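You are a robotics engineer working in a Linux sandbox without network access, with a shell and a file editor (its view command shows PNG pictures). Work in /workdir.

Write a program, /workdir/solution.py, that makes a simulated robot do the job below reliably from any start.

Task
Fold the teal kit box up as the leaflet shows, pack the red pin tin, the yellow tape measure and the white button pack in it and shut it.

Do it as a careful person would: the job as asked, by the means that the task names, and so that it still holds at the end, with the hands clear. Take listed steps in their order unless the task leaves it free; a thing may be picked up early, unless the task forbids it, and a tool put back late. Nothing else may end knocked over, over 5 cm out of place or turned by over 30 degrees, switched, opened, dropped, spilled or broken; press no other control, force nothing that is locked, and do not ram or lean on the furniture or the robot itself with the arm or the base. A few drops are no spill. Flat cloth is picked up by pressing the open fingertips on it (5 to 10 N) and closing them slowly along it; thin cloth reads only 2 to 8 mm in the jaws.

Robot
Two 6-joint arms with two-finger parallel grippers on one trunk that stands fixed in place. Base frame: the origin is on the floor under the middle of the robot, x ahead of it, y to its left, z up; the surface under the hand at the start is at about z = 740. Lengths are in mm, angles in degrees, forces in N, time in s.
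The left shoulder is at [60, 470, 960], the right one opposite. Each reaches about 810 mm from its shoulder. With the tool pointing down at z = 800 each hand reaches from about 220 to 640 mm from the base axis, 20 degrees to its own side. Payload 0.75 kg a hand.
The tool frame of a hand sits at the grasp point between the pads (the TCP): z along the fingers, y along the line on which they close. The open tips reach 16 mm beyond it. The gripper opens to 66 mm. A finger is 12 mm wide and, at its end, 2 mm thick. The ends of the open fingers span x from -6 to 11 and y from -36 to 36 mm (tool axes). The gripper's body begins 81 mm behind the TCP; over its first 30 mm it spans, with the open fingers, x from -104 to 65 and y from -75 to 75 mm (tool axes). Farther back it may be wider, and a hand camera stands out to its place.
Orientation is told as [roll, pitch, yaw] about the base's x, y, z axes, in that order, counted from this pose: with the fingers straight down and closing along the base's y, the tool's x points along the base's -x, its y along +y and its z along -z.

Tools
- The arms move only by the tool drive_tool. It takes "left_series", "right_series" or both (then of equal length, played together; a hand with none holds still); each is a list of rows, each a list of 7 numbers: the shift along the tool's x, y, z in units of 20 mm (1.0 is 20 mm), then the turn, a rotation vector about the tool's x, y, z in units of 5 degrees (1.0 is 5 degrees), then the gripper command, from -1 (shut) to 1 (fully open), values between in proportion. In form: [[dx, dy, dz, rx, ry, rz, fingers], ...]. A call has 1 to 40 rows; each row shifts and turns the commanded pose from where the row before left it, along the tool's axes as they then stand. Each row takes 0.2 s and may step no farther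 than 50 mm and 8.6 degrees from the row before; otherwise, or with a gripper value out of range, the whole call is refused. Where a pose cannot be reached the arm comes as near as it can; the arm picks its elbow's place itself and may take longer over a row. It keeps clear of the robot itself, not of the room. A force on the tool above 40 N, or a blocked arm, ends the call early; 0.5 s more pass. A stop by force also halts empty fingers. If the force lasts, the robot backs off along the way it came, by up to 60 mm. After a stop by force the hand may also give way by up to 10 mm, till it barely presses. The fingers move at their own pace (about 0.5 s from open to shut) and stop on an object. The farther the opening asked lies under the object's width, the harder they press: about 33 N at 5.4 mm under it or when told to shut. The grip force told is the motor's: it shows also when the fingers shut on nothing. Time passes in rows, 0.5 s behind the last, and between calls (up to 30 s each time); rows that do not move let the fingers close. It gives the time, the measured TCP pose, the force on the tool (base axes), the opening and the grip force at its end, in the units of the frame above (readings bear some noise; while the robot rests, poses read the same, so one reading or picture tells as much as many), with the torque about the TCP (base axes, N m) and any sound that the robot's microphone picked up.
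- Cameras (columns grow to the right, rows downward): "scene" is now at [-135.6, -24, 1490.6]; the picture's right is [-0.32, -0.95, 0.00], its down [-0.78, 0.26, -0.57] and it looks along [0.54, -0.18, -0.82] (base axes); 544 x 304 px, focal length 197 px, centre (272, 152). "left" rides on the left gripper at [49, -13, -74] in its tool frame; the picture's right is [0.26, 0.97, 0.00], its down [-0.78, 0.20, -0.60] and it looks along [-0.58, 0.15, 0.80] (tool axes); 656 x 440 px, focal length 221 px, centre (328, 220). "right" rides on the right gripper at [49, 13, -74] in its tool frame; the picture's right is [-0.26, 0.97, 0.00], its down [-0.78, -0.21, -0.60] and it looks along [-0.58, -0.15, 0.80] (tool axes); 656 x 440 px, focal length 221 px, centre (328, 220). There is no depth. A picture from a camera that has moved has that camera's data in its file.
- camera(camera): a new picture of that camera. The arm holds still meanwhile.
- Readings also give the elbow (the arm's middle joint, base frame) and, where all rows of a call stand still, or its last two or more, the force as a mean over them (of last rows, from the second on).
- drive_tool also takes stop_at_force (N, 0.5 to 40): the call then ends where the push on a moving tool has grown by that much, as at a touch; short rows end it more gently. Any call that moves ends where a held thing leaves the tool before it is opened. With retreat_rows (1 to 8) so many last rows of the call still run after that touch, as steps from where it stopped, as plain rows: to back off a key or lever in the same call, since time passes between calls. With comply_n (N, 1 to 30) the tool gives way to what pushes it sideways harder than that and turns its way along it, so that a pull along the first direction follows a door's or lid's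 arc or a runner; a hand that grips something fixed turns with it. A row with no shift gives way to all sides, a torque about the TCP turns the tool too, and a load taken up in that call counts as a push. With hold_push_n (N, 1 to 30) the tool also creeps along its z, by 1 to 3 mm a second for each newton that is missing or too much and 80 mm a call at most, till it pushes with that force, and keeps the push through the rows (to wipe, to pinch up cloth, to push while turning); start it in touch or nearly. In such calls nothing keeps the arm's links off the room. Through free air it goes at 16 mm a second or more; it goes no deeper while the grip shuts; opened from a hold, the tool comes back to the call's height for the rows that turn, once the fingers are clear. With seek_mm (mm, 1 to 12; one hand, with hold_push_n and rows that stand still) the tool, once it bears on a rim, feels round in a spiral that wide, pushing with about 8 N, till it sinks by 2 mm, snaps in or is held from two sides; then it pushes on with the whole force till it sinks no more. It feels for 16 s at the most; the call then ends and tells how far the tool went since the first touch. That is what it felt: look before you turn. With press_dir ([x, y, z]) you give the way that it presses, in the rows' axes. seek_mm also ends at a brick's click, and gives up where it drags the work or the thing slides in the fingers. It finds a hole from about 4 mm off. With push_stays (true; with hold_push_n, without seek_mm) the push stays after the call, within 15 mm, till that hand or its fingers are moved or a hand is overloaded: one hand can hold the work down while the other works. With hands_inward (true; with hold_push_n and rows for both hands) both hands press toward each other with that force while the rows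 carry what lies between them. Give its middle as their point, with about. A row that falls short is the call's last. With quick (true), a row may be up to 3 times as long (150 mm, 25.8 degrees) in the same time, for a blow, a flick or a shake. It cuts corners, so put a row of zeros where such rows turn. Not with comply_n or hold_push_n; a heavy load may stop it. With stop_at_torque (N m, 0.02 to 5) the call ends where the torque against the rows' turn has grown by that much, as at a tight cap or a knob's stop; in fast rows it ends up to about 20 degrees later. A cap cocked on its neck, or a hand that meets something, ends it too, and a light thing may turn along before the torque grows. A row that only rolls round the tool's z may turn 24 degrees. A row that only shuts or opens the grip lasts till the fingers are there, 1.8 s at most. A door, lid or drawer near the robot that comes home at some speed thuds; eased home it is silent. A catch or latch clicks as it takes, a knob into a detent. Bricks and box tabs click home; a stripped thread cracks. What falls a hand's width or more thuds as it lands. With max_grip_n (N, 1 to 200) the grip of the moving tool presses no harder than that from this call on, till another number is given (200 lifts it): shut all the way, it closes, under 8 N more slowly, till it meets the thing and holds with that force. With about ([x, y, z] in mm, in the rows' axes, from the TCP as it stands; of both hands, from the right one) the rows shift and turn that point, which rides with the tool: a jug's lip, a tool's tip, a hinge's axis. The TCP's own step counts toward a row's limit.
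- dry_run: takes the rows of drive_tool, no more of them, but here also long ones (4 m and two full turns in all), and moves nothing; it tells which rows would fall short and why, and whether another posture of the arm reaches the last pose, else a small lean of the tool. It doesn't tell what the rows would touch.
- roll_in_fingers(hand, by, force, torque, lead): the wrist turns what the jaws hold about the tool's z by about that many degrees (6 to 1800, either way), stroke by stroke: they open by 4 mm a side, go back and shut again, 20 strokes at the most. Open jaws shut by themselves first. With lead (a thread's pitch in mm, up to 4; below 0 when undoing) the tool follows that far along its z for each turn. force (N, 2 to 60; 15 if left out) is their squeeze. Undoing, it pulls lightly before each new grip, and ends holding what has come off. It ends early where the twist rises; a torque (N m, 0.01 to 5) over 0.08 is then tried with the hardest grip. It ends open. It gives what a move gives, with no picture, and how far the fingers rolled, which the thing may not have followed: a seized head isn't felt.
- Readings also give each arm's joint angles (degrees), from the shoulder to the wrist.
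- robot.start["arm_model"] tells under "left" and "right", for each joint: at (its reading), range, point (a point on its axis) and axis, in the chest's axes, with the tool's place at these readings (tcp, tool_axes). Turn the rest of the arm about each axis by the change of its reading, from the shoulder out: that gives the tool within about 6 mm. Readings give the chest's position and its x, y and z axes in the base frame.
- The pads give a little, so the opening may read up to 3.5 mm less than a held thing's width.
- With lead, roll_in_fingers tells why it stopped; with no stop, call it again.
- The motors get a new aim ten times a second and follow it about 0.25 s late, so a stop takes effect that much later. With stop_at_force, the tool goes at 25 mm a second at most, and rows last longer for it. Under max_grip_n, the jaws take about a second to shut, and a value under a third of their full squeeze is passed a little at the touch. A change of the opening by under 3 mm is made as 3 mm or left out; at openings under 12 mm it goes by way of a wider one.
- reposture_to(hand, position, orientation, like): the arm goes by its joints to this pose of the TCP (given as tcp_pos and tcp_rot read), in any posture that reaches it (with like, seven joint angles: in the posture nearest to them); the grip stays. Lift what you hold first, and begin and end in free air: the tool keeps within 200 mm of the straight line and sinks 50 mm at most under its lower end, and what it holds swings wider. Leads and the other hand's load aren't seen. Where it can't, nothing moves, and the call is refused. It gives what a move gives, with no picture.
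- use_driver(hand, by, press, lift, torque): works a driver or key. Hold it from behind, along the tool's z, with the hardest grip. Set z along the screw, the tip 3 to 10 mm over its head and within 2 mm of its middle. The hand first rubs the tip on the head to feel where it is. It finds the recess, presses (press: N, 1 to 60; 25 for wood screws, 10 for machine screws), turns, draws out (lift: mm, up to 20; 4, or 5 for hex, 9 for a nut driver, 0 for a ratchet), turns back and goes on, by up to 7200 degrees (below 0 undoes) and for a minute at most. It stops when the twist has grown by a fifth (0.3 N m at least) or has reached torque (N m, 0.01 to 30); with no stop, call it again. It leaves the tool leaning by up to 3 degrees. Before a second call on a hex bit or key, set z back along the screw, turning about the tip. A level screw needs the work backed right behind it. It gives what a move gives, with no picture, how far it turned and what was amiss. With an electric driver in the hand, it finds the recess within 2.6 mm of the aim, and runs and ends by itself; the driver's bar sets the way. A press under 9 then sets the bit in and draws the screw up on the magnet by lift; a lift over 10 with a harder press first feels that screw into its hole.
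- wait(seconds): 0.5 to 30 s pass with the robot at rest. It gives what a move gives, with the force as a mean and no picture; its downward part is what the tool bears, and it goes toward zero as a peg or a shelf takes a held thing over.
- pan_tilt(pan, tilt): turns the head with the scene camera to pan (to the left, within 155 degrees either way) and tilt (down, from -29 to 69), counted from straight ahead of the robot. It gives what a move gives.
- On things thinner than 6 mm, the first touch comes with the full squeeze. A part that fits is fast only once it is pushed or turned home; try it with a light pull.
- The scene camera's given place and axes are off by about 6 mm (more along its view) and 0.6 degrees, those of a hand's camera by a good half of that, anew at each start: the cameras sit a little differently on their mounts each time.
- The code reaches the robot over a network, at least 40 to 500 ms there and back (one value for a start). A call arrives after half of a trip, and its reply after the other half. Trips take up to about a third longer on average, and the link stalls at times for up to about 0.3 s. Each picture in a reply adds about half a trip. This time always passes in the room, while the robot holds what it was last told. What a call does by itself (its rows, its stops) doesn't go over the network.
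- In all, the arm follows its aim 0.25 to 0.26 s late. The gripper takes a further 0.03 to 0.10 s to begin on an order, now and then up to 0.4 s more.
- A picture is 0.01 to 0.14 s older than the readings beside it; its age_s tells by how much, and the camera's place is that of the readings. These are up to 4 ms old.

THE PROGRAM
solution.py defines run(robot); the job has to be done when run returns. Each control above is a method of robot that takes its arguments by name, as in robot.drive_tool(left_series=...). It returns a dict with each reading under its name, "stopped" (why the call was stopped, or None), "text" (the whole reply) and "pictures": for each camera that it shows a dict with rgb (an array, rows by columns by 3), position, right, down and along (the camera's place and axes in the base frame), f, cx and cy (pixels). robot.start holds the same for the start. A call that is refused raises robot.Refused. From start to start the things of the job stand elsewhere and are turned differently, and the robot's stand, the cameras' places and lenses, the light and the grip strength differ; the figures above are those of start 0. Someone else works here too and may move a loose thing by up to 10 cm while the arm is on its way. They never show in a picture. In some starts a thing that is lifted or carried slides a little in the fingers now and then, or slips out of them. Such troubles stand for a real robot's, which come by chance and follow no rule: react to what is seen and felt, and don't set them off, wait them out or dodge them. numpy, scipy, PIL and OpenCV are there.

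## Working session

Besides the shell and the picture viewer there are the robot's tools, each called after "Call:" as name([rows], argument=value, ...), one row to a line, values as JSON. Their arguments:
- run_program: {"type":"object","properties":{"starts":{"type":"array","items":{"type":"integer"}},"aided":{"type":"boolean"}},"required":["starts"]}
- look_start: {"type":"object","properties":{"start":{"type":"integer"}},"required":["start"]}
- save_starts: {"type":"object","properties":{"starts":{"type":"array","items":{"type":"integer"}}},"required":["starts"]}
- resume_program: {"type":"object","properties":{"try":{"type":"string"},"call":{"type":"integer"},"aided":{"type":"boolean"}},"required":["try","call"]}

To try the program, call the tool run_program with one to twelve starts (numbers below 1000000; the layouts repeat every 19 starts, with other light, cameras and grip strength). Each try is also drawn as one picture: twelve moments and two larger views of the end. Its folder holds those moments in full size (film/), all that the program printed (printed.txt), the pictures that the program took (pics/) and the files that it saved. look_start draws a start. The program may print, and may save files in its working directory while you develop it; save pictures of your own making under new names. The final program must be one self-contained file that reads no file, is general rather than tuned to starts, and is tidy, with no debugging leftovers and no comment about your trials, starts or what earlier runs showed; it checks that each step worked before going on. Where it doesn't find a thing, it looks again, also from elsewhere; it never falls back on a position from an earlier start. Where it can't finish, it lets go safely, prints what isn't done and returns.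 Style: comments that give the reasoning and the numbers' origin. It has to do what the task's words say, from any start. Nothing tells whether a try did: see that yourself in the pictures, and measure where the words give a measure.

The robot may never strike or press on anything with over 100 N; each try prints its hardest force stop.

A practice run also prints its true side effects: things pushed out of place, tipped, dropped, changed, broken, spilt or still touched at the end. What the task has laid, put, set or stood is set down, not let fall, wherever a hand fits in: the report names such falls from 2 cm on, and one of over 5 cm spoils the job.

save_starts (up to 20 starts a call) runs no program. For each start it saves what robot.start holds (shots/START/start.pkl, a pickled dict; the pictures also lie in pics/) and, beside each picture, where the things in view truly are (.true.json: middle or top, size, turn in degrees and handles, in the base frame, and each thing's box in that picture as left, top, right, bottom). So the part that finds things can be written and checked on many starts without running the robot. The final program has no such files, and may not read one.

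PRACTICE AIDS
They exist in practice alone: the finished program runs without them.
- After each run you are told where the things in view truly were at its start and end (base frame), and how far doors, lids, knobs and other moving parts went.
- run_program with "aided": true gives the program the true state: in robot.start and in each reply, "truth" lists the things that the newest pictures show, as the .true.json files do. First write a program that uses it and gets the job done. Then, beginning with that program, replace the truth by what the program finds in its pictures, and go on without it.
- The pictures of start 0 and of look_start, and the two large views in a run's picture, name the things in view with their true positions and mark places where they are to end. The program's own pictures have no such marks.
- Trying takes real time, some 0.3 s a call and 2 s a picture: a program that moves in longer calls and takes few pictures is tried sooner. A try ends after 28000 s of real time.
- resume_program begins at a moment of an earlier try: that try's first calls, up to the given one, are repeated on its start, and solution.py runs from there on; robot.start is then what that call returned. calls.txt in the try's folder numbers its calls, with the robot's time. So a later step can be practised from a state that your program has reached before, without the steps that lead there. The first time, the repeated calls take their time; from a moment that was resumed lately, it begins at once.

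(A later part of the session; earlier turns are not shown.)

```bash
cd /workdir/dev; cat src/a_core.py src/c_motion.py
```

```text
import re

import cv2
import numpy as np
from scipy.ndimage import map_coordinates
from scipy.optimize import least_squares
from scipy.spatial.transform import Rotation

X, Y, Z = np.eye(3)
HANDS = ('left', 'right')
TABLE = 740.0


class Failed(Exception):
    """A step did not work, even when tried again."""


def vec(*values):
    return np.array(values, float)


def unit(v):
    return np.asarray(v, float) / np.linalg.norm(v)


def rot(axis, degrees):
    """The matrix of a turn about a unit axis; for an array of angles, a stack of them."""
    x, y, z = axis
    angle = np.radians(degrees)[..., None, None]
    cross = np.array([[0, -z, y], [z, 0, -x], [-y, x, 0]])
    return np.eye(3) + np.sin(angle) * cross + (1 - np.cos(angle)) * (cross @ cross)


def sin(degrees):
    return np.sin(np.radians(degrees))


def cos(degrees):
    return np.cos(np.radians(degrees))


def angle_of(y, x):
    return np.degrees(np.arctan2(y, x))


def length(v):
    return np.linalg.norm(v, axis=-1)


def turn_by(rotvec):
    return Rotation.from_rotvec(np.radians(rotvec)).as_matrix()


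def turn_of(R):
    return np.degrees(Rotation.from_matrix(R).as_rotvec())


def wrap(degrees):
    return (degrees + 180.0) % 360.0 - 180.0


# ---------------------------------------------------------------------------------------------
# The arms. Link lengths and joint ranges are those of robot.start["arm_model"].
# ---------------------------------------------------------------------------------------------
UPPER_ARM = vec(59.55, 0, 300)
FOREARM = 300.0
WRIST_TO_TCP = 199.8
# The elbow is kept 9 degrees short of the stretched arm, which it makes at 11, and the wrist 8 degrees
# short of straight, where its two rolls would whirl round.
JOINT_RANGE = np.array([[-175, 175], [-104, 70], [20, 178], [-175, 175], [8, 126], [-175, 175]], float)
FLANGE = np.array([[0, 0, 1], [0, 1, 0], [-1, 0, 0]], float)
FINGERS_DOWN = np.diag([-1.0, 1.0, -1.0])
# The middle of the fingers' ends in the tool frame. All poses of the plan are poses of this point.
TIP = vec(4.3, 0, 16.3)
SIDE = {'left': 1, 'right': -1}


def shoulder(hand):
    return vec(60, 470 * SIDE[hand], 960)


def chain(hand, q):
    """The TCP's place and axes, and a point and the axis of each joint, at the joint angles q."""
    s, p = SIDE[hand], shoulder(hand)
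    R = rot(Z, -s * q[..., 0]) @ rot(Y, q[..., 1])
    joints = [(p, -s * Z), (p, R[..., 1])]
    p, R = p + R @ UPPER_ARM, R @ rot(Y, q[..., 2] - 90)
    joints.append((p, R[..., 1]))
    p, R = p + FOREARM * R[..., 0], R @ rot(X, -s * q[..., 3])
    joints += [(p, -s * R[..., 0]), (p, R[..., 1])]
    R = R @ rot(Y, q[..., 4]) @ rot(X, -s * q[..., 5])
    joints.append((p, -s * R[..., 0]))
    return p + WRIST_TO_TCP * R[..., 0], R @ FLANGE, joints


def joint_angles(hand, p, R):
    """The joint angles, elbow up and wrist bent forward, that put the TCP at a pose. For a pose that
    is too far the arm comes out stretched, which lies beyond the elbow's range."""
    s = SIDE[hand]
    w = p - WRIST_TO_TCP * R[..., 2] - shoulder(hand)
    a, b = length(UPPER_ARM), FOREARM
    d = np.clip(length(w), 20, a + b - 1e-6)
    heading, rise = angle_of(w[..., 1], w[..., 0]), angle_of(w[..., 2], length(w[..., :2]))
    upper = rise + np.degrees(np.arccos((a * a + d * d - b * b) / (2 * a * d)))
    fore = rise - np.degrees(np.arccos((b * b + d * d - a * a) / (2 * b * d)))
    lift = 90 - upper - angle_of(UPPER_ARM[0], UPPER_ARM[2])
    M = rot(Y, fore) @ rot(Z, -heading) @ R @ FLANGE.T
    roll, spin = angle_of(M[..., 1, 0], -M[..., 2, 0]), angle_of(M[..., 0, 1], M[..., 0, 2])
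    bend = angle_of(length(M[..., 0, 1:]), M[..., 0, 0])
    return np.stack([-s * heading, lift, 90 - fore - lift, -s * roll, bend, -s * spin], axis=-1)


def read_pose(reply, hand):
    R = Rotation.from_euler('xyz', reply[hand + '_tcp_rot'], degrees=True).as_matrix() @ FINGERS_DOWN
    return np.array(reply[hand + '_tcp_pos'], float), R


class Calibration:
    """What lies between an arm's readings and its true pose: the zeros of its six joints (degrees),
    a shift of its foot (mm), and the shift and turn of the camera on its mount."""
    SPREAD = np.r_[[2.5] * 6, [5.0] * 3, [3.0] * 3, [0.3] * 3]

    def __init__(self, hand, values=None):
        self.hand = hand
        self.values = np.zeros(15) if values is None else values

    def tip(self, q):
        p, R, _ = chain(self.hand, q + self.values[:6])
        return p + self.values[6:9] + R @ TIP, R

    def joints(self, p, R):
        return joint_angles(self.hand, p - R @ TIP - self.values[6:9], R) - self.values[:6]

    def mount(self):
        """The camera's place and its axes (right, down, along) in the tool frame, as the task gives them."""
        s = SIDE[self.hand]
        along = unit(vec(-0.575, 0.1525 * s, 0.8038))
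        right = unit(np.cross(along, Z) * -1)
        axes = np.column_stack([-right, np.cross(along, -right), along])
        return vec(49, -13 * s, -73.8) + self.values[9:12], turn_by(self.values[12:]) @ axes

    def camera(self, q):
        p, R = self.tip(q)
        place, axes = self.mount()
        return p + R @ (place - TIP), R @ axes


# ---------------------------------------------------------------------------------------------
# The box. Its frame has u across the blank, v from the front wall toward the lid, and its origin
# on the table under the middle of the floor. The outlines are measured on the flat blank (mm).
# ---------------------------------------------------------------------------------------------
CARD = 2.9
HALF_WIDTH, HALF_DEPTH, WALL = 89.0, 76.6, 51.0
EAR_CREASE, EAR_END = 73.3, 132.5
TOP_CREASE, INNER_CREASE, INNER_END = -127.7, -134.4, -182.7
LID_CREASE, TUCK_CREASE, TUCK_END = 127.6, 271.3, 315.4
WING_CREASE, WING_END = 84.5, 127.7


class Panel:
    """A stiff piece of the blank. It turns about a crease that runs through a point, and lies on
    the outward side of it; a positive angle lifts it off the table."""

    def __init__(self, name, parent, crease, outward, outline):
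        self.name, self.parent = name, parent
        self.crease, self.outward = vec(*crease, CARD / 2), vec(*outward, 0)
        self.axis = np.cross(self.outward, Z)
        outline = np.array(outline, float)
        area = np.sum(outline[:, 0] * np.roll(outline[:, 1], -1) - outline[:, 1] * np.roll(outline[:, 0], -1))
        self.outline = outline if area > 0 else outline[::-1]


def make_panels():
    def both(half):
        return half + [(-u, v) for u, v in half[::-1]]

    panels = [
        Panel('floor', None, (0, 0), (0, 0), both([(89.8, -HALF_DEPTH), (89.8, HALF_DEPTH)])),
        Panel('front', 'floor', (0, -HALF_DEPTH), (0, -1), both([(89.8, TOP_CREASE), (89.8, -HALF_DEPTH)])),
        Panel('top', 'front', (0, TOP_CREASE), (0, -1), both([(89.8, INNER_CREASE), (89.8, TOP_CREASE)])),
        Panel('inner', 'top', (0, INNER_CREASE), (0, -1), both([(83.2, INNER_END), (86.1, INNER_CREASE)])),
        Panel('back', 'floor', (0, HALF_DEPTH), (0, 1), both([(89.8, HALF_DEPTH), (89.8, LID_CREASE)])),
        Panel('lid', 'back', (0, LID_CREASE), (0, 1), both([(85, LID_CREASE), (85, TUCK_CREASE)])),
        Panel('tuck', 'lid', (0, TUCK_CREASE), (0, 1), both([(80.3, TUCK_CREASE), (68.2, TUCK_END)]))]
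    for name, s in (('far', 1), ('near', -1)):
        panels.append(Panel(name, 'floor', (s * HALF_WIDTH, 0), (s, 0), [
            (s * u, v) for u, v in [(HALF_WIDTH, -74), (140, -74), (140, 74), (HALF_WIDTH, 74)]]))
        for end, t in (('front', -1), ('back', 1)):
            panels.append(Panel(f'{name} {end} ear', name, (0, t * EAR_CREASE), (0, t), [
                (s * u, t * v) for u, v in [(91.7, EAR_CREASE), (138.1, EAR_CREASE), (138.1, 112.7),
                                            (128.1, EAR_END), (91.7, EAR_END)]]))
        panels.append(Panel(f'{name} wing', 'lid', (s * WING_CREASE, 0), (s, 0), [
            (s * u, v) for u, v in [(WING_CREASE, 135.2), (96.8, 138.9), (108.8, 150), (118.1, 164.4),
                                    (WING_END, 181.5), (WING_END, 248.8), (WING_CREASE, 265.9)]]))
    return {panel.name: panel for panel in panels}


PANELS = make_panels()


class Box:
    """Where the box lies (x, y, yaw) and how far each crease is folded (degrees), by name."""

    def __init__(self, state):
        self.state = {**{name: 0.0 for name in PANELS if name != 'floor'}, **state}
        self.R = rot(Z, self.state['yaw'])
        self.origin = vec(self.state['x'], self.state['y'], TABLE)
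        self._frames = {'floor': (self.origin, self.R)}

    def __getitem__(self, name):
        return self.state[name]

    def but(self, changes=(), **more):
        return Box({**self.state, **dict(changes), **more})

    @property
    def placing(self):
        return vec(self['x'], self['y'], self['yaw'])

    def placed(self, placing):
        return self.but(zip(('x', 'y', 'yaw'), placing))

    def frame(self, name):
        """The shift and turn that take a point of the flat blank to its place on this panel."""
        if name not in self._frames:
            panel = PANELS[name]
            p, R = self.frame(panel.parent)
            turned = R @ rot(panel.axis, self.state[name])
            self._frames[name] = (p + (R - turned) @ panel.crease, turned)
        return self._frames[name]

    def at(self, u, v, height=0.0, panel='floor'):
        p, R = self.frame(panel)
        return p + R @ vec(u, v, height)

    def inward(self, panel):
        """The direction in which a push on a panel's outer face folds it."""
        return self.frame(panel)[1][:, 2]

    def local(self, point):
        return (point - self.origin) @ self.R


# ---------------------------------------------------------------------------------------------
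# Moving. Plans are made for the true fingertips; the calibration turns them into joint angles,
# and the command leads those by each joint's sag and friction.
# ---------------------------------------------------------------------------------------------
FULL_OPENING = 66.0
# Motor torque for each degree that a joint is held off its command (N m).
JOINT_STIFFNESS = vec(1.2, 3.9, 3.3, 0.3, 1.8, 0.3)


class Pose:
    """Where the fingertips are to be: their middle, the tool's axes, their opening (mm), and the
    force (N) and moment (N mm) with which they are to bear on what they touch there."""

    def __init__(self, p, R, opening, push=(0, 0, 0), twist=(0, 0, 0)):
        self.p, self.R, self.opening = np.array(p, float), R, opening
        self.push, self.twist = np.array(push, float), np.array(twist, float)

    def but(self, **changes):
        return Pose(**{**vars(self), **changes})

    def shifted(self, by):
        return self.but(p=self.p + by)

    def free(self, above=0.0):
        return self.but(p=self.p + above * Z, push=0 * Z, twist=0 * Z)

    def placed(self, placing):
        """From the frame of a box to that of the room; for an array of placings, a stack of poses."""
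        R = rot(Z, placing[..., 2])
        return Pose(R @ self.p + placing * [1, 1, 0], R @ self.R, self.opening, R @ self.push, R @ self.twist)

    def finger(self, direction):
        """The tip of the finger that lies toward a direction."""
        return self.p + self.R[:, 1] * np.sign(self.R[:, 1] @ direction) * self.opening / 2

    def steps_to(self, other, step):
        """How many rows lead to another pose, at step mm a row (a degree counts as 4 mm)."""
        turn = length(turn_of(other.R @ self.R.T))
        return int(np.ceil(max(length(other.p - self.p), 4 * turn, abs(other.opening - self.opening) / 2,
                               length(other.push - self.push), 1e-6) / step))

    def toward(self, other, share):
        between = {key: value + (vars(other)[key] - value) * share for key, value in vars(self).items()}
        return Pose(**{**between, 'R': turn_by(turn_of(other.R @ self.R.T) * share) @ self.R})


def aim(heading, elevation, spin=0.0):
    """Tool axes for fingers that point toward a heading and so many degrees below the level. With no
    spin they close level and the hand camera is underneath; with 90 they close in an upright plane."""
    return rot(Z, heading) @ rot(Y, elevation - 90) @ rot(Z, spin) @ FINGERS_DOWN


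def inside_range(q):
    """By how many degrees the joint that is nearest to an end of its range stays short of it."""
    return np.minimum(q - JOINT_RANGE[:, 0], JOINT_RANGE[:, 1] - q).min(-1)


class Arm:
    def __init__(self, hand, reply):
        self.hand, self.cal = hand, Calibration(hand)
        # For each joint: its steady lag and its lag by friction (degrees), and how sure these are.
        self.lag = np.column_stack([np.zeros(6), [0.3, 0.65, 0.55, 0.1, 0.15, 0.4]])
        self.doubt = np.tile(np.diag([0.5, 0.2]) ** 2, (6, 1, 1))
        self.read(reply)
        self.restart(reply)

    def read(self, reply):
        self.q = joint_angles(self.hand, *read_pose(reply, self.hand))
        self.opening = reply[self.hand + '_opening']
        self.force = np.array(reply[self.hand + '_contact_force'])

    def restart(self, reply):
        """At the start and after a stop, the robot takes the measured pose as its command."""
        self.command = read_pose(reply, self.hand)
        self.goal, self.sense, self.ahead = self.pose, np.zeros(6), np.zeros(3)
        self.doubt[:, 0, 0] += 0.3 ** 2

    @property
    def pose(self):
        return Pose(*self.cal.tip(self.q), self.opening)

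    def joints(self, pose):
        return self.cal.joints(pose.p, pose.R)

    def reaches(self, pose):
        return inside_range(self.joints(pose)) > 1

    def swing(self, start, end):
        """Poses from one to another, on the way that turns each joint evenly."""
        first, last = self.joints(start), self.joints(end)
        count = max(start.steps_to(end, 30), int(np.abs(last - first).max() / 7) + 1)
        return [Pose(*self.cal.tip(first + (last - first) * t), start.opening + (end.opening - start.opening) * t)
                for t in np.linspace(0, 1, count + 1)]

    def give(self, q, pose):
        """How far the joints yield to the load on the fingertips."""
        p, R, joints = chain(self.hand, q)
        moments = [np.sum(axis * (np.cross(p + R @ TIP - point, pose.push) + pose.twist), -1) for point, axis in joints]
        return np.stack(moments, -1) / 1000 / JOINT_STIFFNESS

    def rows(self, path, quick=False):
        """The rows of drive_tool for a list of poses. Keeps track of the command that they leave."""
        rows, last = [], self.q
        for pose in path:
            q = self.joints(pose)
            if inside_range(q) < -8.5:
                raise Failed(f'the {self.hand} arm does not reach {np.round(pose.p)}')
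            self.sense = np.clip(self.sense + (q - last) / 0.08, -1, 1)
            p, R, _ = chain(self.hand, q + self.lag[:, 0] + self.lag[:, 1] * self.sense + self.give(q, pose))
            shift, turn = (p - self.command[0]) @ self.command[1], turn_of(self.command[1].T @ R)
            # A row may be 50 mm and 8.6 degrees long, a quick one thrice that; the next row makes up for the rest.
            share = min(1, (3 if quick else 1) / max(length(shift) / 49, length(turn) / 8.4, 0.1))
            self.command = (self.command[0] + self.command[1] @ shift * share, self.command[1] @ turn_by(turn * share))
            grip = np.clip(2 * pose.opening / FULL_OPENING - 1, -1, 1)
            rows.append([float(v) for v in (*(shift * share / 20), *(turn * share / 5), grip)])
            self.doubt[:, 0, 0] += 0.04 ** 2 * length(shift) / 10
            self.goal, last = pose, q
        return rows

    def learn(self, before):
        """After a move through free air, a Kalman filter takes the miss of each joint into its lags."""
        behind = joint_angles(self.hand, *self.command) - self.q
        # With the wrist nearly straight, its two rolls cannot be told apart.
        for j in range(6) if self.q[4] > 20 else (0, 1, 2):
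            seen = vec(1, self.sense[j])
            surprise = behind[j] - seen @ self.lag[j]
            slid = (self.q[j] - before[j]) * self.sense[j] > 0.05
            if abs(self.sense[j]) == 1 and (slid or surprise * self.sense[j] > 0):
                gain = self.doubt[j] @ seen / (seen @ self.doubt[j] @ seen + 0.1 ** 2)
                self.lag[j] += gain * surprise
                self.lag[j, 1] = np.clip(self.lag[j, 1], 0, 1.3)
                self.doubt[j] += np.diag([0.04, 0.015]) ** 2 - np.outer(gain, seen @ self.doubt[j])


class Body:
    """The robot: both arms and the cameras."""

    def __init__(self, robot):
        self.robot, self.reply = robot, robot.start
        self.arms = {hand: Arm(hand, robot.start) for hand in HANDS}
        self.scene_error = np.zeros(6)
        self.heard, self.looked = '', False

    def play(self, paths, free=False, **options):
        """Runs a list of poses, one for each row, on one or both hands. Tells whether it ran to its end."""
        count, first = max(map(len, paths.values())), 0
        paths = {hand: path + path[-1:] * (count - len(path)) for hand, path in paths.items()}
        while first < count:
            before = {hand: self.arms[hand].q for hand in paths}
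            series = {hand + '_series': self.arms[hand].rows(path[first:first + 40], 'quick' in options)
                      for hand, path in paths.items()}
            self.reply = self.robot.drive_tool(**series, **options)
            text = self.reply['text']
            self.heard, self.looked = self.heard + text, False
            for arm in self.arms.values():
                arm.read(self.reply)
            if self.reply['stopped'] or 'approached as far as' in text:
                for hand in paths:
                    self.arms[hand].restart(self.reply)
                # A flap that slides off a finger counts as a lost load; that is no reason to stop.
                lost = re.search(r'stopped in row (\d+).*left the tool', text)
                if not lost or free:
                    return False
                first += max(int(lost.group(1)) - 2, 1)
                continue
            for hand in paths if free else ():
                self.arms[hand].learn(before[hand])
            first += 40
        return True

    def path(self, hand, poses, step):
        path, last = [], self.arms[hand].goal
        for pose in poses:
            count = last.steps_to(pose, step)
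            path += [last.toward(pose, (i + 1) / count) for i in range(count)]
            last = pose
        return path

    def move(self, hand, *poses, step=4.0, **options):
        """Takes a hand through poses at step mm a row, where it may touch things."""
        return self.play({hand: self.path(hand, poses, step)}, **options)

    def follow(self, hand, poses, every=1, limit=(14, 10), step=6.0, **options):
        """Takes a hand through poses under load. The arm is soft, so after every few poses its command is
        set further ahead by a share of what it lacks, up to a limit (mm; sideways, and up or down)."""
        arm = self.arms[hand]
        for first in range(0, len(poses), every):
            some = poses[first:first + every]
            if not self.move(hand, *[pose.shifted(arm.ahead) for pose in some], step=step, **options):
                return False
            ahead = arm.ahead + 0.65 * (some[-1].p - arm.pose.p)
            arm.ahead = vec(*ahead[:2] * min(1, limit[0] / max(length(ahead[:2]), 1e-6)), np.clip(ahead[2], -limit[1], limit[1]))
        return True

    def fly(self, hand, *poses, step=20.0, within=None):
        """Takes a hand through poses in free air, and then closes in on the last to within so many mm."""
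        arm, path = self.arms[hand], self.path(hand, poses, step)
        arm.ahead = np.zeros(3)
        done = self.play({hand: path + path[-1:]}, free=True)
        for _ in range(4):
            if not done or within is None or length(arm.pose.p - poses[-1].p) < within:
                break
            done = self.play({hand: [poses[-1]] * 2}, free=True)
        return done

    def look(self, name):
        picture, self.looked = self.robot.camera(camera=name)['pictures'][name], True
        if name not in HANDS:
            return View(name, picture)
        return View(name, picture, self.arms[name].q, self.arms[name].opening)

    def camera(self, view):
        return self.arms[view.name].cal.camera(view.q) if view.name in HANDS else moved(view.given, self.scene_error)
```

```bash
cd /workdir/dev; cat src/d_room.py src/e_place.py
```

```text
# ---------------------------------------------------------------------------------------------
# Keeping clear. The hand is a few blocks in the tool frame, as (x, |y|, distance behind the tips).
# ---------------------------------------------------------------------------------------------
HAND_BLOCKS = np.array([[[-30, -1, 97], [31, 75, 141]],      # the rail of the fingers
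                        [[28, -1, 81], [61, 34, 108]],       # the hand camera
                        [[-108, -1, 111], [-28, 23, 158]],   # the housing opposite to it
                        [[-36, -1, 141], [32, 34, 240]]],    # the wrist
                       float)
BLOCK_POINTS = np.array([(x, y, -back) for low, high in HAND_BLOCKS for x in (low[0], high[0])
                         for y in (-high[1], high[1]) for back in (low[2], high[2])])
# The robot stops a hand that, by its own readings, comes nearer to its deck than this x, below this height.
DECK_EDGE, DECK_TOP = 177.0, 885.0
# A margin (mm) that is good enough; more counts for nothing.
AMPLE = 12.0


def block_gap(points, low, high):
    """The least distance of some points from a block; below 0 if one is inside."""
    beyond = np.maximum(low - points, points - high)
    return (length(np.maximum(beyond, 0)) + np.minimum(beyond.max(-1), 0)).min(-1, initial=np.inf)


def hand_gap(pose, points):
    """How far the nearest of some points is from a hand. A finger is a wedge 51 mm long."""
    local = (points - pose.p) @ pose.R * [1, 1, -1]
    local[:, 1] = np.abs(local[:, 1])
    k = np.clip(local[:, 2:], 0, 51)
    finger = (vec(-4.7, pose.opening / 2, 0) + k * [-0.37, 0.1, 0],
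              vec(4.7, pose.opening / 2 + 2.3, 97) + k * [0.41, 0.42, 0])
    return min(block_gap(local, low, high) for low, high in (finger, *HAND_BLOCKS))


def hand_points(pose):
    """The corners of a hand's blocks, and then points on the backs of its fingers."""
    fingers = [(x, s * (pose.opening / 2 + 2.3 + 0.42 * k), -k) for s in (1, -1)
               for x, k in ((-24, 51), (26, 51), (0, 24), (0, 0))]
    return pose.p[..., None, :] + np.vstack([BLOCK_POINTS, fingers]) @ np.swapaxes(pose.R, -1, -2)


def hands_gap(a, b):
    """The margin between two hands; the robot itself keeps them some 15 mm apart."""
    def outline(pose):
        corners = hand_points(pose)
        blocks = corners[:len(BLOCK_POINTS)].reshape(-1, 8, 1, 3)
        return np.vstack([corners, ((blocks + blocks.transpose(0, 2, 1, 3)) / 2).reshape(-1, 3)])
    return min(hand_gap(a, outline(b)), hand_gap(b, outline(a))) - 18


def box_points(box, without=()):
    """Points along the edges of the box's panels."""
    frames = [(box.frame(name), EDGES[name][0]) for name in PANELS if name not in without]
    return np.vstack([p + points @ R.T for (p, R), points in frames])


def raised(box, without=()):
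    points = box_points(box, without)
    return points[points[:, 2] > TABLE + 8]


def clearance(poses, points):
    """The least gap that some poses of a hand leave to some points and, but for the fingers, to the table."""
    return min(min(hand_gap(pose, points), hand_points(pose)[:len(BLOCK_POINTS), 2].min() - TABLE + 5) for pose in poses)


def touching(point, R, push, toward=-Z):
    """The pose in which the shut fingertips bear on a point, with the corner that lies toward a direction."""
    return Pose(point - R[:, 0] * np.clip(8 * toward @ R[:, 0], -1, 1) * 4.7, R, 0, push)


def facing(hand, point):
    """The heading from a hand's shoulder to a point."""
    return angle_of(*(point - shoulder(hand))[1::-1])


def other(hand):
    return HANDS[hand == 'left']


class Leaflet:
    """It stands on a foot line 420 mm long, is 265 mm high and leans back by 30 degrees."""

    def __init__(self, foot, yaw):
        self.foot, self.R = vec(foot[0], foot[1], TABLE), rot(Z, yaw)

    def gap(self, points, beside=0.0):
        local = (points - self.foot) @ self.R
        local[..., 0] = local[..., 0] * cos(30) - local[..., 2] * sin(30)
        return block_gap(local, vec(0, -210 - beside, -50), vec(400, 210 + beside, 265 + beside)) - 4


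class Board:
    """The notions board, 100 by 270 mm, taken as high as the things on it."""

    def __init__(self, centre, yaw):
        self.centre, self.R = vec(centre[0], centre[1], TABLE), rot(Z, yaw)

    def gap(self, points):
        return block_gap((points - self.centre) @ self.R, vec(-50, -135, -50), vec(50, 135, 31))


class Room:
    """The robot among the things on the table: what leaves room, and how a hand gets somewhere."""
    PARK = {'left': Pose((330, 520, 1000), aim(-30, 80), FULL_OPENING),
            'right': Pose((330, -330, 980), aim(50, 75), FULL_OPENING)}

    def __init__(self, body):
        self.body, self.arms = body, body.arms
        self.box = self.leaflet = self.board = None

    def margin(self, hand, pose, fingers_clear=True):
        """The least margin (mm) that a pose, or each of a stack, leaves to the joints' limits and the furnishings."""
        arm = self.arms[hand]
        q = arm.joints(pose)
        # A joint's degree counts as 3 mm; 4 degrees stay in hand for sag and pressing.
        reach = 3 * (inside_range(q) - 4)
        p, R, joints = chain(hand, q + arm.lag[:, 0] + arm.give(q, pose))
        corners = hand_points(pose)
        both = np.concatenate([corners + 10 * X, hand_points(pose.but(p=p + R @ TIP, R=R))], -2)
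        deck = np.maximum(both[..., 0] - DECK_EDGE, both[..., 2] - DECK_TOP).min(-1)
        elbow, wrist = joints[2][0][..., None, :], joints[3][0][..., None, :]
        forearm = wrist + (elbow - wrist) * np.linspace(0, 0.6, 4)[:, None]
        # Only the hand's corners are tested, so the leaflet is taken a little wider and higher than it is.
        return np.min([reach, deck, self.leaflet.gap(corners, 20), self.leaflet.gap(forearm) - 45,
                       self.board.gap(corners[..., :None if fingers_clear else len(BLOCK_POINTS), :])], axis=0)

    def lying_margin(self, box, placings):
        """The margin that the box itself leaves to the leaflet and the board, at each of some placings."""
        flat = box.placed(0 * Z)
        points = np.vstack([flat.at(*corner, 0, name) for name, panel in PANELS.items()
                            for corner in np.vstack([panel.outline, (panel.outline + np.roll(panel.outline, 1, 0)) / 2])])
        points = points[length(points[:, :2] / [88, 120]) > 1]
        points = points @ np.swapaxes(rot(Z, placings[..., 2]), -1, -2) + (placings * [1, 1, 0])[..., None, :]
        return np.minimum(self.leaflet.gap(points, 5), self.board.gap(points) - 4)

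    def route(self, hand, pose):
        """Poses that lead up, over and down to a pose, by the lowest way that is clear."""
        arm, points, neighbour = self.arms[hand], raised(self.box), self.arms[other(hand)].goal
        start, best = arm.goal.free(), None

        def margin(at):
            gap = hands_gap(at, neighbour) if length(at.p - neighbour.p) < 520 else np.inf
            return min(self.margin(hand, at), hand_gap(at, points), gap, hand_points(at)[:, 2].min() - TABLE)

        enough = min(15, margin(start), margin(pose)) - 2
        for height in (0, 820, 870, 930, 1010, 1080):
            ends = [end.shifted(max(height - end.p[2], 0) * Z) for end in (start, pose)]
            if height and not all(map(arm.reaches, ends)):
                continue
            over = arm.swing(*ends)
            worst = min(map(margin, over + [start.toward(ends[0], 0.5), pose.toward(ends[1], 0.5)]))
            if best is None or worst > best[0]:
                best = (worst, over + [pose])
            if worst >= enough:
                break
        return best[1] if best[0] > min(enough, 0) - 6 else None

    def go(self, hand, pose, within=None):
        """Takes a hand to a pose through free air; the other hand is parked if it bars the way."""
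        for _ in range(3):
            route = self.route(hand, pose)
            if route is None and pose is not self.PARK[hand]:
                self.park(other(hand))
                route = self.route(hand, pose)
            if route is None:
                raise Failed(f'there is no clear way for the {hand} hand')
            if self.body.fly(hand, *route, step=32, within=within):
                return
            self.body.move(hand, self.arms[hand].pose.free(25), step=8)
        raise Failed(f'the {hand} hand was stopped on its way')

    def park(self, hand):
        if length(self.arms[hand].goal.p - self.PARK[hand].p) > 5:
            self.go(hand, self.PARK[hand])

    def press(self, hand, pose):
        """Comes down on a pose from above and takes up its push."""
        self.go(hand, pose.free(10), within=2)
        self.body.move(hand, pose.free(), pose, step=4)

    def let_go(self, hand, rise=25.0):
        """Takes the push off where the hand stands, so that the springy arm does not drag the box."""
        arm = self.arms[hand]
        here = arm.pose.but(opening=arm.goal.opening)
        self.body.move(hand, here.but(push=arm.goal.push / 2), here, here.free(rise), step=6)


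# ---------------------------------------------------------------------------------------------
# Placing the box. The strip between the deck and the leaflet is hardly wider than the blank, so
# before a step the box is slid, if need be, to a place that leaves room for it and for the next.
# ---------------------------------------------------------------------------------------------
# Fingers hold on card about twice as well as card holds on the table (0.8 against 0.4).
TABLE_FRICTION, SLIDING_PRESS = 0.4, 9.0
PLACINGS = np.stack(np.meshgrid(np.arange(264, 470, 6.0), np.arange(-40, 381, 20.0), np.arange(-35, 26, 5.0)), -1).reshape(-1, 3)


class Way:
    """One way of doing a step: its settings, each hand's key poses in the frame of the box (the first is
    where it hovers and looks), and the gap that these leave to the box and between the hands.
    A step is given as a function that yields its ways for a box, the best liked first."""

    def __init__(self, settings, poses, gap):
        self.settings, self.poses, self.gap = settings, poses, gap
        if len(poses) == 2:
            self.gap = min(gap, *(hands_gap(a, b) for a in poses['left'][1:] for b in poses['right'][1:]))


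def handles(hand):
    """The step of pressing on the box to slide it: the left hand on the flat lid, the right on the flat front or the floor."""
    def step(box):
        if hand == 'left':
            places = (200, 150, 245) if box['back'] < 4 else ()
        else:
            places = ((-105, -162) if box['front'] + box['top'] + box['inner'] < 5 else ()) + (-20, 25)
        points = raised(box)
        for elevation in (80, 64, 48):
            for v in places:
                for u in (0, 45, -45):
                    for heading in (-75, -30) if hand == 'left' else (70,):
                        pose = touching(box.at(u, v, CARD), aim(heading, elevation), -SLIDING_PRESS * Z)
                        yield Way(pose, {hand: [pose]}, clearance([pose], points))
    return step


class Placer(Room):
    def rate(self, step, placings):
        """For each placing of the box, the best margin among a step's ways, and the way that has it."""
        best, chosen = np.full(len(placings), -25.0), np.full(len(placings), None)
        for way in step(self.box.placed(0 * Z)):
            margin = np.full(len(placings), min(way.gap, AMPLE))
            for hand, poses in way.poses.items():
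                for pose in poses[::-1]:
                    rivals = margin > best + 1
                    if rivals.any():
                        margin[rivals] = np.minimum(margin[rivals], self.margin(hand, pose.placed(placings[rivals])))
            better = margin > best + 1
            best[better], chosen[better] = margin[better], way
            if np.all(best >= AMPLE - 1):
                break
        return best, chosen

    def choose(self, step):
        margins, ways = self.rate(step, self.box.placing[None])
        return margins[0], ways[0]

    def best_handle(self, hand, placings):
        """The way for a hand to press on the box that has the best margin at the worst of some placings."""
        best = (-np.inf, None)
        for way in handles(hand)(self.box.placed(0 * Z)):
            margin = min(way.gap, self.margin(hand, way.settings.placed(placings)).min())
            if margin > best[0] + 1:
                best = (margin, way.settings)
            if margin > 8:
                break
        return best

    def slide_path(self, end):
        """Placings that lead from the box's to another, past the leaflet and the board: margin and list."""
        start = self.box.placing
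        near = min(start[0], end[0])
        best, allowed = (-np.inf, None), min(*self.lying_margin(self.box, np.array([start, end])), 5) - 2
        for via in (start, vec(near, end[1], start[2]), vec(near, start[1], end[2]), vec(near, *np.maximum(start, end)[1:])):
            path = [start]
            for corner in (via, end):
                count = int(np.ceil(length((corner - path[-1]) * [1, 1, 4]) / 6))
                path += list(np.linspace(path[-1], corner, count + 1)[1:])
            margin = self.lying_margin(self.box, np.array(path)).min() - allowed
            if margin > best[0]:
                best = (margin, np.array(path))
            if margin >= 0:
                break
        return best

    def best_placing(self, step, later):
        """Where the box should go for a step, with an eye to some later steps."""
        # The table ends 375 mm before the leaflet.
        placings = PLACINGS[PLACINGS[:, 0] >= min(self.box['x'], self.leaflet.foot[0] - 260)]
        lying = self.lying_margin(self.box, placings)
        placings, lying = placings[lying > 0], lying[lying > 0]
        margin = np.minimum(self.rate(step, placings)[0], lying)
        placings, margin = placings[margin > -12], margin[margin > -12]
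        for hand in HANDS:
            margin = np.minimum(margin, self.rate(handles(hand), placings)[0] + 6)
        good = margin > margin.max(initial=-12) - 6
        placings, worth = placings[good], margin[good]
        # A mm of margin is worth 25 mm of sliding, and a slide that is saved about 150 mm.
        worth -= length((placings - self.box.placing) * [1, 1, 3]) / 25
        share = np.ones(len(placings))
        for following in later:
            share = np.minimum(share, np.clip((self.rate(following, placings)[0] + 2) / 10, 0, 1))
            worth += 6 * share
        best = (-np.inf, None)
        for i in np.argsort(-worth)[:60]:
            if worth[i] <= best[0]:
                break
            ends = np.array([self.box.placing, placings[i]])
            lack = min(0, self.slide_path(placings[i])[0], *(self.best_handle(hand, ends)[0] for hand in HANDS))
            if worth[i] + 3 * lack > best[0] and lack > -8:
                best = (worth[i] + 3 * lack, placings[i])
        return best[1]

    def slide(self, placing):
        """Both hands press on the box and take it to a placing."""
        body, arms, placings = self.body, self.arms, self.slide_path(placing)[1]
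        paths = {hand: list(map(self.best_handle(hand, placings)[1].placed, placings)) for hand in HANDS}
        for hand, path in paths.items():
            self.go(hand, path[0].free(70))
        self.observe(*HANDS)
        if length(self.box.placing - placings[0]) > 6:
            return
        for hand, path in paths.items():
            body.fly(hand, path[0].free(10), within=2)
        body.play({hand: body.path(hand, [path[0].free(), path[0]], 3) for hand, path in paths.items()})
        body.play({hand: [b.but(push=b.push + (b.p - a.p) / max(length(b.p - a.p), 2) * TABLE_FRICTION * SLIDING_PRESS)
                          for a, b in zip(path, path[1:])] for hand, path in paths.items()})
        # The arms are soft, so they are led on by what they still lack.
        for _ in range(3):
            lack = {hand: (paths[hand][-1].p - arms[hand].pose.p) * [1, 1, 0] for hand in HANDS}
            if max(map(length, lack.values())) < 2.5:
                break
            body.play({hand: body.path(hand, [arms[hand].goal.shifted(lack[hand])], 3) for hand in HANDS})
        ends = {hand: paths[hand][-1].but(p=arms[hand].pose.p) for hand in HANDS}
        body.play({hand: body.path(hand, [end, end.free(), end.free(15)], 5) + body.path(hand, [end.free(70)], 20)[-3:]
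                   for hand, end in ends.items()})
        self.box = self.box.placed(placing)
        self.observe(*HANDS)

    def get_ready(self, step, later=()):
        """Makes room for a step, takes the hands to where they hover for it, and looks at the box from
        there, since it may have been moved meanwhile. Gives the settings of the best way to do the step."""
        slides = 0
        for _ in range(10):
            margin, way = self.choose(step)
            if margin < -2 * slides and slides < 5:
                placing, slides = self.best_placing(step, later), slides + 1
                if placing is not None and length(placing - self.box.placing) > 4:
                    self.slide(placing)
                continue
            if margin < -10:
                break
            hovers = {hand: poses[0].placed(self.box.placing) for hand, poses in way.poses.items()}
            away = [hand for hand, pose in hovers.items() if self.arms[hand].goal.steps_to(pose, 45) > 1]
            if not away and self.body.looked:
                return way.settings
            for hand in HANDS:
                if hand not in hovers or hand in away and len(hovers) == 2 and hands_gap(self.arms[hand].goal, hovers[other(hand)]) < 10:
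                    self.park(hand)
            for hand in away:
                self.go(hand, hovers[hand])
            self.observe(*hovers)
        raise Failed('there is no room on the table for the next step')
```

```bash
cd /workdir/dev; cat src/g_tray.py src/j_job.py
```

```text
# ---------------------------------------------------------------------------------------------
# The ears and the front wall: one hand holds the floor down while the other folds.
# ---------------------------------------------------------------------------------------------
EARS = ('far back ear', 'near back ear', 'far front ear', 'near front ear')
# An ear that was bent so far rests at about 77 degrees, and the wall pushes it the rest of the way.
EAR_BEND = {'front': 155.0, 'back': 143.0}
# The slope of the hand that goes under the front flap; at a lesser one its rail would meet the things on the board.
WEDGE, FLATTEST = 55.0, 33.0


def holding(box, hand, v, elevation, push, spin=0):
    """A hand that comes along the blank from its own side and presses on the middle line of the floor."""
    return touching(box.at(0, v, CARD), aim(box['yaw'] - 90 * SIDE[hand], elevation, spin), box.R @ push)


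def ear_bend(name):
    return EAR_BEND[name.split()[1]]


def ear_hands(name):
    """The hand that pushes an ear, and the one that holds the floor."""
    return HANDS if 'back' in name else HANDS[::-1]


def ear_poses(box, name, angles, elevation):
    """The open hand straddles an ear's end, and the tip of its outer finger takes the ear round. It pushes
    low down and far out: a push at the rim would fold the side, on which the ear hangs, instead."""
    panel, lever, poses = PANELS[name], 47.0, []
    s, t = np.sign(panel.outline[0])
    for angle in angles:
        bent = box.but({name: angle, panel.parent: np.interp(angle, [30, 90], [box[panel.parent], 87])})
        R = aim(box['yaw'] - 90 * t + s * t * np.interp(angle, [60, 135], [0, 35]), elevation)
        finger, upper = R[:, 1] * np.sign(R[:, 1] @ box.R[:, 0] * s), R[:, 0] * np.sign(R[2, 0])
        tip = bent.at(s * np.interp(angle, [0, 60, 140], [107, 113, 102]), t * (EAR_CREASE + lever), 0, name) - 4.7 * upper
        opening = np.interp(angle, [15, 90], [40, 16])
        push = bent.inward(name) * crease_moment(name, box[name], angle) / lever - Z * np.interp(angle, [60, 100], [0, 2])
        poses.append(Pose(tip - finger * opening / 2, R, opening, push))
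    return poses


def ear_step(name):
    def step(box):
        pusher, holder = ear_hands(name)
        # Planned for upright sides, also while they still lie flat.
        box = box.but({side: max(box[side], 80) for side in ('far', 'near')})
        points = raised(box, [name, PANELS[name].parent])
        for elevation in (55, 63):
            poses = ear_poses(box, name, (min(box[name], 60) - 15, 60, 100, ear_bend(name)), elevation)
            for steep in (50, 62):
                hold = holding(box, holder, 45 * SIDE[holder], steep, -17 * Z)
                yield Way((elevation, hold), {pusher: [poses[0].free(65), *poses], holder: [hold.free(70), hold]},
                          min(clearance(poses, points), clearance([hold], raised(box))) + 6)
    return step


def front_angle(box):
    return box['front'] + box['top'] + box['inner']


def on_flap(box, elevation, finger, tip, opening, push):
    """The right hand comes along the blank and closes in its direction. The tip of its upper finger (1) or
    of its lower one (-1) is at a point."""
    R = aim(box['yaw'] + 90, elevation, -90)
    half = R[:, 1] * np.sign(R[:, 1] @ box.R[:, 1]) * finger * opening / 2
    return Pose(tip - half, R, opening, push, np.cross(half, push))


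def bent_front(box, front, top, inner):
    return box.but(front=front, top=top, inner=inner)


def prying_poses(box, force):
    """The lower finger scrapes along the table to the rim of the flat flap and bears on it endwise, and friction
    lifts the rim as the hand rises. Before any crease gives, the rim is so steep that it slips onto the finger."""
    rows = ((0, force + 2, -3), (0, force + 1, 0), (2, force, 0), (5, force, 0), (9, 0.9 * force, 0), (13, 0.7 * force, 0), (17, 0.5 * force, 0.3))
    return [on_flap(box, WEDGE, -1, bent_front(box, a, 0.7 * a, 0.65 * a).at(0, INNER_END, 1, 'inner'), 42, box.R @ vec(0, *push))
            for a, *push in rows]


def raising_pose(box, front, top, inner, radius, force):
    """The lower fingertip pushing square on the inner wall, so many mm from its crease."""
    bent = bent_front(box, front, top, inner)
    return on_flap(box, WEDGE, -1, bent.at(0, INNER_CREASE - radius, 0, 'inner'), 42, force * bent.inward('inner'))


def raising_poses(box):
    """The finger slides under the flap and stands it up against the ends of the sides."""
    return [raising_pose(box, *row) for row in ((28, 5, 4, 40, 1.5), (40, 4, 3, 32, 1.2), (52, 4, 3, 26, 1.3), (70, 5, 4, 24, 1.6), (88, 6, 5, 24, 2))]


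def creasing_poses(box):
    """Halfway up the inner wall, the push loads the first crease of the top by a quarter more than the second, so that one gives."""
    return [raising_pose(box, *row) for row in ((91, 11, 8, 24, 4.5), (92, 17, 12, 24, 6.8), (92, 32, 5, 24, 4.5), (91, 50, 5, 24, 3.5),
                                                (90, 70, 6, 25, 3.8), (89, 88, 7, 26, 4.3), (89, 98, 8, 27, 5))]


def rolling_pose(box, front, top, inner, radius, push):
    """The upper fingertip on the inner wall, so many mm from its crease, and the lower one on the front wall."""
    bent, V = bent_front(box, front, top, inner), box.R[:, 1]
    tip, wall = bent.at(0, INNER_CREASE - radius, 0, 'inner'), bent.inward('front')
    across = tip - bent.at(0, -HALF_DEPTH - 36, 0, 'front')
    elevation = np.clip(angle_of(across @ V, across[2]), FLATTEST, 90)
    opening = across @ wall / ((sin(elevation) * V + cos(elevation) * Z) @ wall)
    return on_flap(box, elevation, 1, tip, np.clip(opening, 9, FULL_OPENING), box.R @ vec(0, *push))


def rolling_poses(box):
    """The jaws roll the top and the inner wall over the ears. The front wall has to stand first: an inner wall that
    came down on the ears before would drag them inward and then jam on them."""
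    bend, lead = box['top'] + box['inner'], VARIANT['lead']
    rolling = [rolling_pose(box, front, top, inner, radius, (lead + along, -down)) for front, top, inner, radius, along, down in (
        (87, 66, 3, 29, 0, 1.5), (88, 80, 6, 30, 0, 2.5), (89, 92, 9, 30, 0, 4.5), (90, 95, 17, 30, 0, 8), (90, 93, 32, 29, 0, 4),
        (90, 91, 50, 28, 0.5, 3), (90, 90, 70, 27, 0.5, 3), (90, 90, 86, 27, 0.5, 3)) if top + inner > bend + 5]
    if bend < 58:
        # A steep flap is pushed by the upper fingertip, and that stands the wall up too.
        standing = [rolling_pose(box, box['front'] + share * (87 - box['front']), box['top'] + share * (66 - box['top']), box['inner'], 28, (4 * share ** 0.5 / 2, -share))
                    .but(opening=rolling[0].opening) for share in (0, 0.35, 0.7)]
        standing[0] = standing[0].shifted(-8 * box.inward('inner'))
    else:
        # One that is bent further passes between the open jaws, while the lower fingertip stands the wall up.
        standing = [on_flap(box, FLATTEST + 5, -1, box.but(front=front).at(0, -HALF_DEPTH - 38, -gap, 'front'), FULL_OPENING, force * box.but(front=front).inward('front'))
                    for front, gap, force in ((box['front'], 5, 0), (68, 0, 1.8), (87, 0, 3.3))]
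    return [standing[0].shifted(-35 * standing[0].R[:, 2]), *standing, *rolling]


def front_stage(box):
    if box['top'] + box['inner'] > 32 and box['front'] > 25:
        return 'roll'
    return 'raise'


def front_view(box):
    """Where the right hand waits and looks while it works on the front."""
    return Pose(box.at(0, -175, 115), aim(box['yaw'] + 90, 58, -90), FULL_OPENING)


def front_step(box):
    box = box.but({side: max(box[side], 85) for side in ('far', 'near')}).but({ear: max(box[ear], 75) for ear in EARS})
    # The holder leans toward the front, against the push that the other hand gives.
    hold = holding(box, 'left', 40, 48, vec(0, -2, -21))
    rolling, creasing = rolling_poses(bent_front(box, 46, 48, 0)), creasing_poses(box)
    early = [prying_poses(box, 8)[0], creasing[1], creasing[-1]] * (front_stage(box) != 'roll')
    keys = [front_view(box), *early, rolling[0], rolling[-8], rolling[-5], rolling[-1]]
    yield Way(hold, {'left': [hold.free(70), hold], 'right': keys}, clearance([hold], raised(box)) + 6)


class Tray(Folder):
    def push_ear(self, name, elevation, hold):
        body, box, (pusher, holder) = self.body, self.box, ear_hands(name)
        poses = ear_poses(box, name, np.linspace(box[name] - 15, ear_bend(name), 25), elevation)
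        self.press(holder, hold.placed(box.placing))
        body.fly(pusher, poses[0], step=12, within=2)
        body.follow(pusher, poses[1:], every=4, limit=(12, 10))
        # The way back stays low, so that the finger does not lift the ear and tip the side.
        low = self.arms[pusher].goal.p[2]
        back = [pose.free(low - pose.p[2]) for pose in ear_poses(box, name, np.linspace(ear_bend(name), 50, 6), elevation)]
        body.move(pusher, *back, back[-1].free(30), step=10)
        body.fly(pusher, back[-1].free(85))
        self.let_go(holder)
        self.box = box.but({name: set_after(ear_bend(name))})
        self.observe(pusher, holder)

    def fold_ear(self, name, later):
        for _ in range(4):
            if self.box[name] > 60:
                return
            self.push_ear(name, *self.get_ready(ear_step(name), later))
        if self.box[name] < 50:
            raise Failed(f'the {name} does not stay folded')

    def raise_front(self, force):
        body, box = self.body, self.box
        prying, raising = prying_poses(box, force), raising_poses(box)
        rim = box.at(0, INNER_END, 0, 'inner')
        start = prying[0].free().shifted(box.R[:, 1] * (box.local(rim)[1] - INNER_END - 6))
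        body.fly('right', start.free(45).shifted(-8 * box.R[:, 1]), start.free(9), step=16, within=1.5)
        if rim[2] < TABLE + 5:
            body.move('right', start, start.but(push=-3 * Z), prying[0].but(push=2 * box.R[:, 1] - 3 * Z), prying[0], step=2.5)
            for first in range(1, len(prying), VARIANT['chunk']):
                body.move('right', *prying[first:first + VARIANT['chunk']], step=4)
        else:
            under = on_flap(box, WEDGE, -1, rim + box.R @ vec(0, cos(WEDGE), -sin(WEDGE)) * min(10, rim[2] - TABLE - 2) + 3 * box.R[:, 1], 42, 0 * Z)
            body.move('right', under.shifted(-9 * box.R[:, 1]), under, step=5)
            raising = raising[-1 - sum(front > box['front'] + 8 for front in (28, 40, 52, 70)):]
        body.follow('right', raising, every=VARIANT['chunk'], limit=(6, 6), step=7)
        body.follow('right', creasing_poses(box), limit=(6, 6), step=5)
        back = [raising_pose(box, front, top, 0, 26, force) for front, top, force in ((88, 80, 2), (80, 60, 1), (60, 50, 0.5), (38, 44, 0))]
        body.move('right', *back, back[-1].shifted(-45 * back[-1].R[:, 2]), step=10)
        self.box = bent_front(box, 46, 48, box['inner'])

    def roll_front(self):
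        body, arm, poses = self.body, self.arms['right'], rolling_poses(self.box)
        body.fly('right', poses[0].shifted(-20 * poses[0].R[:, 2]), poses[0], poses[1], step=14, within=1.5)
        body.heard = ''
        if body.follow('right', poses[2:], limit=(6, 6), step=6, max_grip_n=20):
            pinch = poses[-1].but(opening=0)
            for down, squeeze in VARIANT['pinch']:
                if 'click' not in body.heard:
                    body.play({'right': body.path('right', [pinch.but(push=pinch.push * [1, 1, 0] - down * Z).shifted(arm.ahead)], 4)}, max_grip_n=squeeze)
                    body.play({'right': [arm.goal] * 3})
        loose = arm.pose.but(opening=24)
        body.move('right', loose, loose.but(opening=50), step=6)
        body.move('right', loose.but(opening=60).free(55), step=10)
        self.box = bent_front(self.box, 90, 90, 90) if 'click' in body.heard else bent_front(self.box, 46, 46, 46)

    def lock_front(self):
        hold = self.get_ready(front_step)
        self.press('left', hold.placed(self.box.placing))
        tries = []
        while front_angle(self.box) < 250:
            stage = front_stage(self.box)
            if tries.count(stage) > VARIANT['tries']:
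                raise Failed('the front wall does not lock')
            if stage == 'raise':
                self.raise_front(VARIANT['pry'] + tries.count(stage))
            else:
                self.roll_front()
            tries.append(stage)
            self.body.fly('right', front_view(self.box))
            self.observe(*HANDS)
        self.let_go('left')


# ---------------------------------------------------------------------------------------------
# The job.
# ---------------------------------------------------------------------------------------------
class Job(Packer):
    def survey(self):
        body = self.body
        views = [View(name, picture) for name, picture in body.robot.start['pictures'].items()]
        maps = sum(card_map(view, view.given) * (1 if view.name == 'scene' else 0.3) for view in views)
        _, box = search_blank(maps, np.arange(-60, 61, 3))
        body.fly('right', self.PARK['right'])
        views = []
        for hand, s in SIDE.items():
            x, y = box['x'], box['y'] + (60 if hand == 'left' else -30)
            for dx, dy, z, R in ((-20, 90, 900, aim(-90 * s, 90, 15 * s)), (-20, 20, 850, aim(-80 * s, 60, 90 * s)),
                                 (-40, 20, 870, aim(0, 105)), (10, 20, 850, aim(-60 * s, 55, -100 * s)),
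                                 (-10, 60, 850, aim(-90 * s, 80))):
                pose = Pose((max(x + dx, 290), y + dy * s, z), R, FULL_OPENING)
                while inside_range(self.arms[hand].joints(pose)) < 6 and abs(pose.p[1]) < 400:
                    pose = pose.shifted(vec(-5, 20 * s, 0))
                body.fly(hand, *self.arms[hand].swing(self.arms[hand].goal, pose)[1:], step=32)
                views.append(body.look(hand))
            body.fly(hand, *self.arms[hand].swing(self.arms[hand].goal, self.PARK[hand])[1:], step=32)
        views.append(body.look('scene'))
        cals, body.scene_error, self.box, misses = calibrate(views, box)
        for hand, arm in self.arms.items():
            arm.cal = cals[hand]
            arm.goal = arm.pose
        return misses

    def fold_sides(self):
        self.fold('far', 90, 76, *VARIANT['side'], [strokes_on('near')])
        self.fold('near', 90, 76, *VARIANT['side'], [ear_step(EARS[0])])

    def fold_ears(self):
        for i, name in enumerate(EARS):
            self.fold_ear(name, [*map(ear_step, EARS[i + 1:]), front_step])

    def fold_flaps(self):
        later = [strokes_on('near wing'), strokes_on('tuck')]
        self.fold('far wing', 89, 86, 165, 24, 14, later)
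        self.fold('near wing', 89, 86, 165, 24, 14, later[1:])
        self.fold('tuck', *VARIANT['tuck'], 24, 14, [])

    def stand_back(self):
        self.find_things()
        steps = [back_step, *map(self.pack_step, SIZES), shut_step]
        if min(self.choose(step)[0] for step in steps) < 3:
            self.slide(self.best_placing(steps[0], steps[1:]))
        self.fold_back(steps[1:])

    def pack_all(self):
        self.park('left')
        for name in SIZES:
            self.pack(name, [])
```

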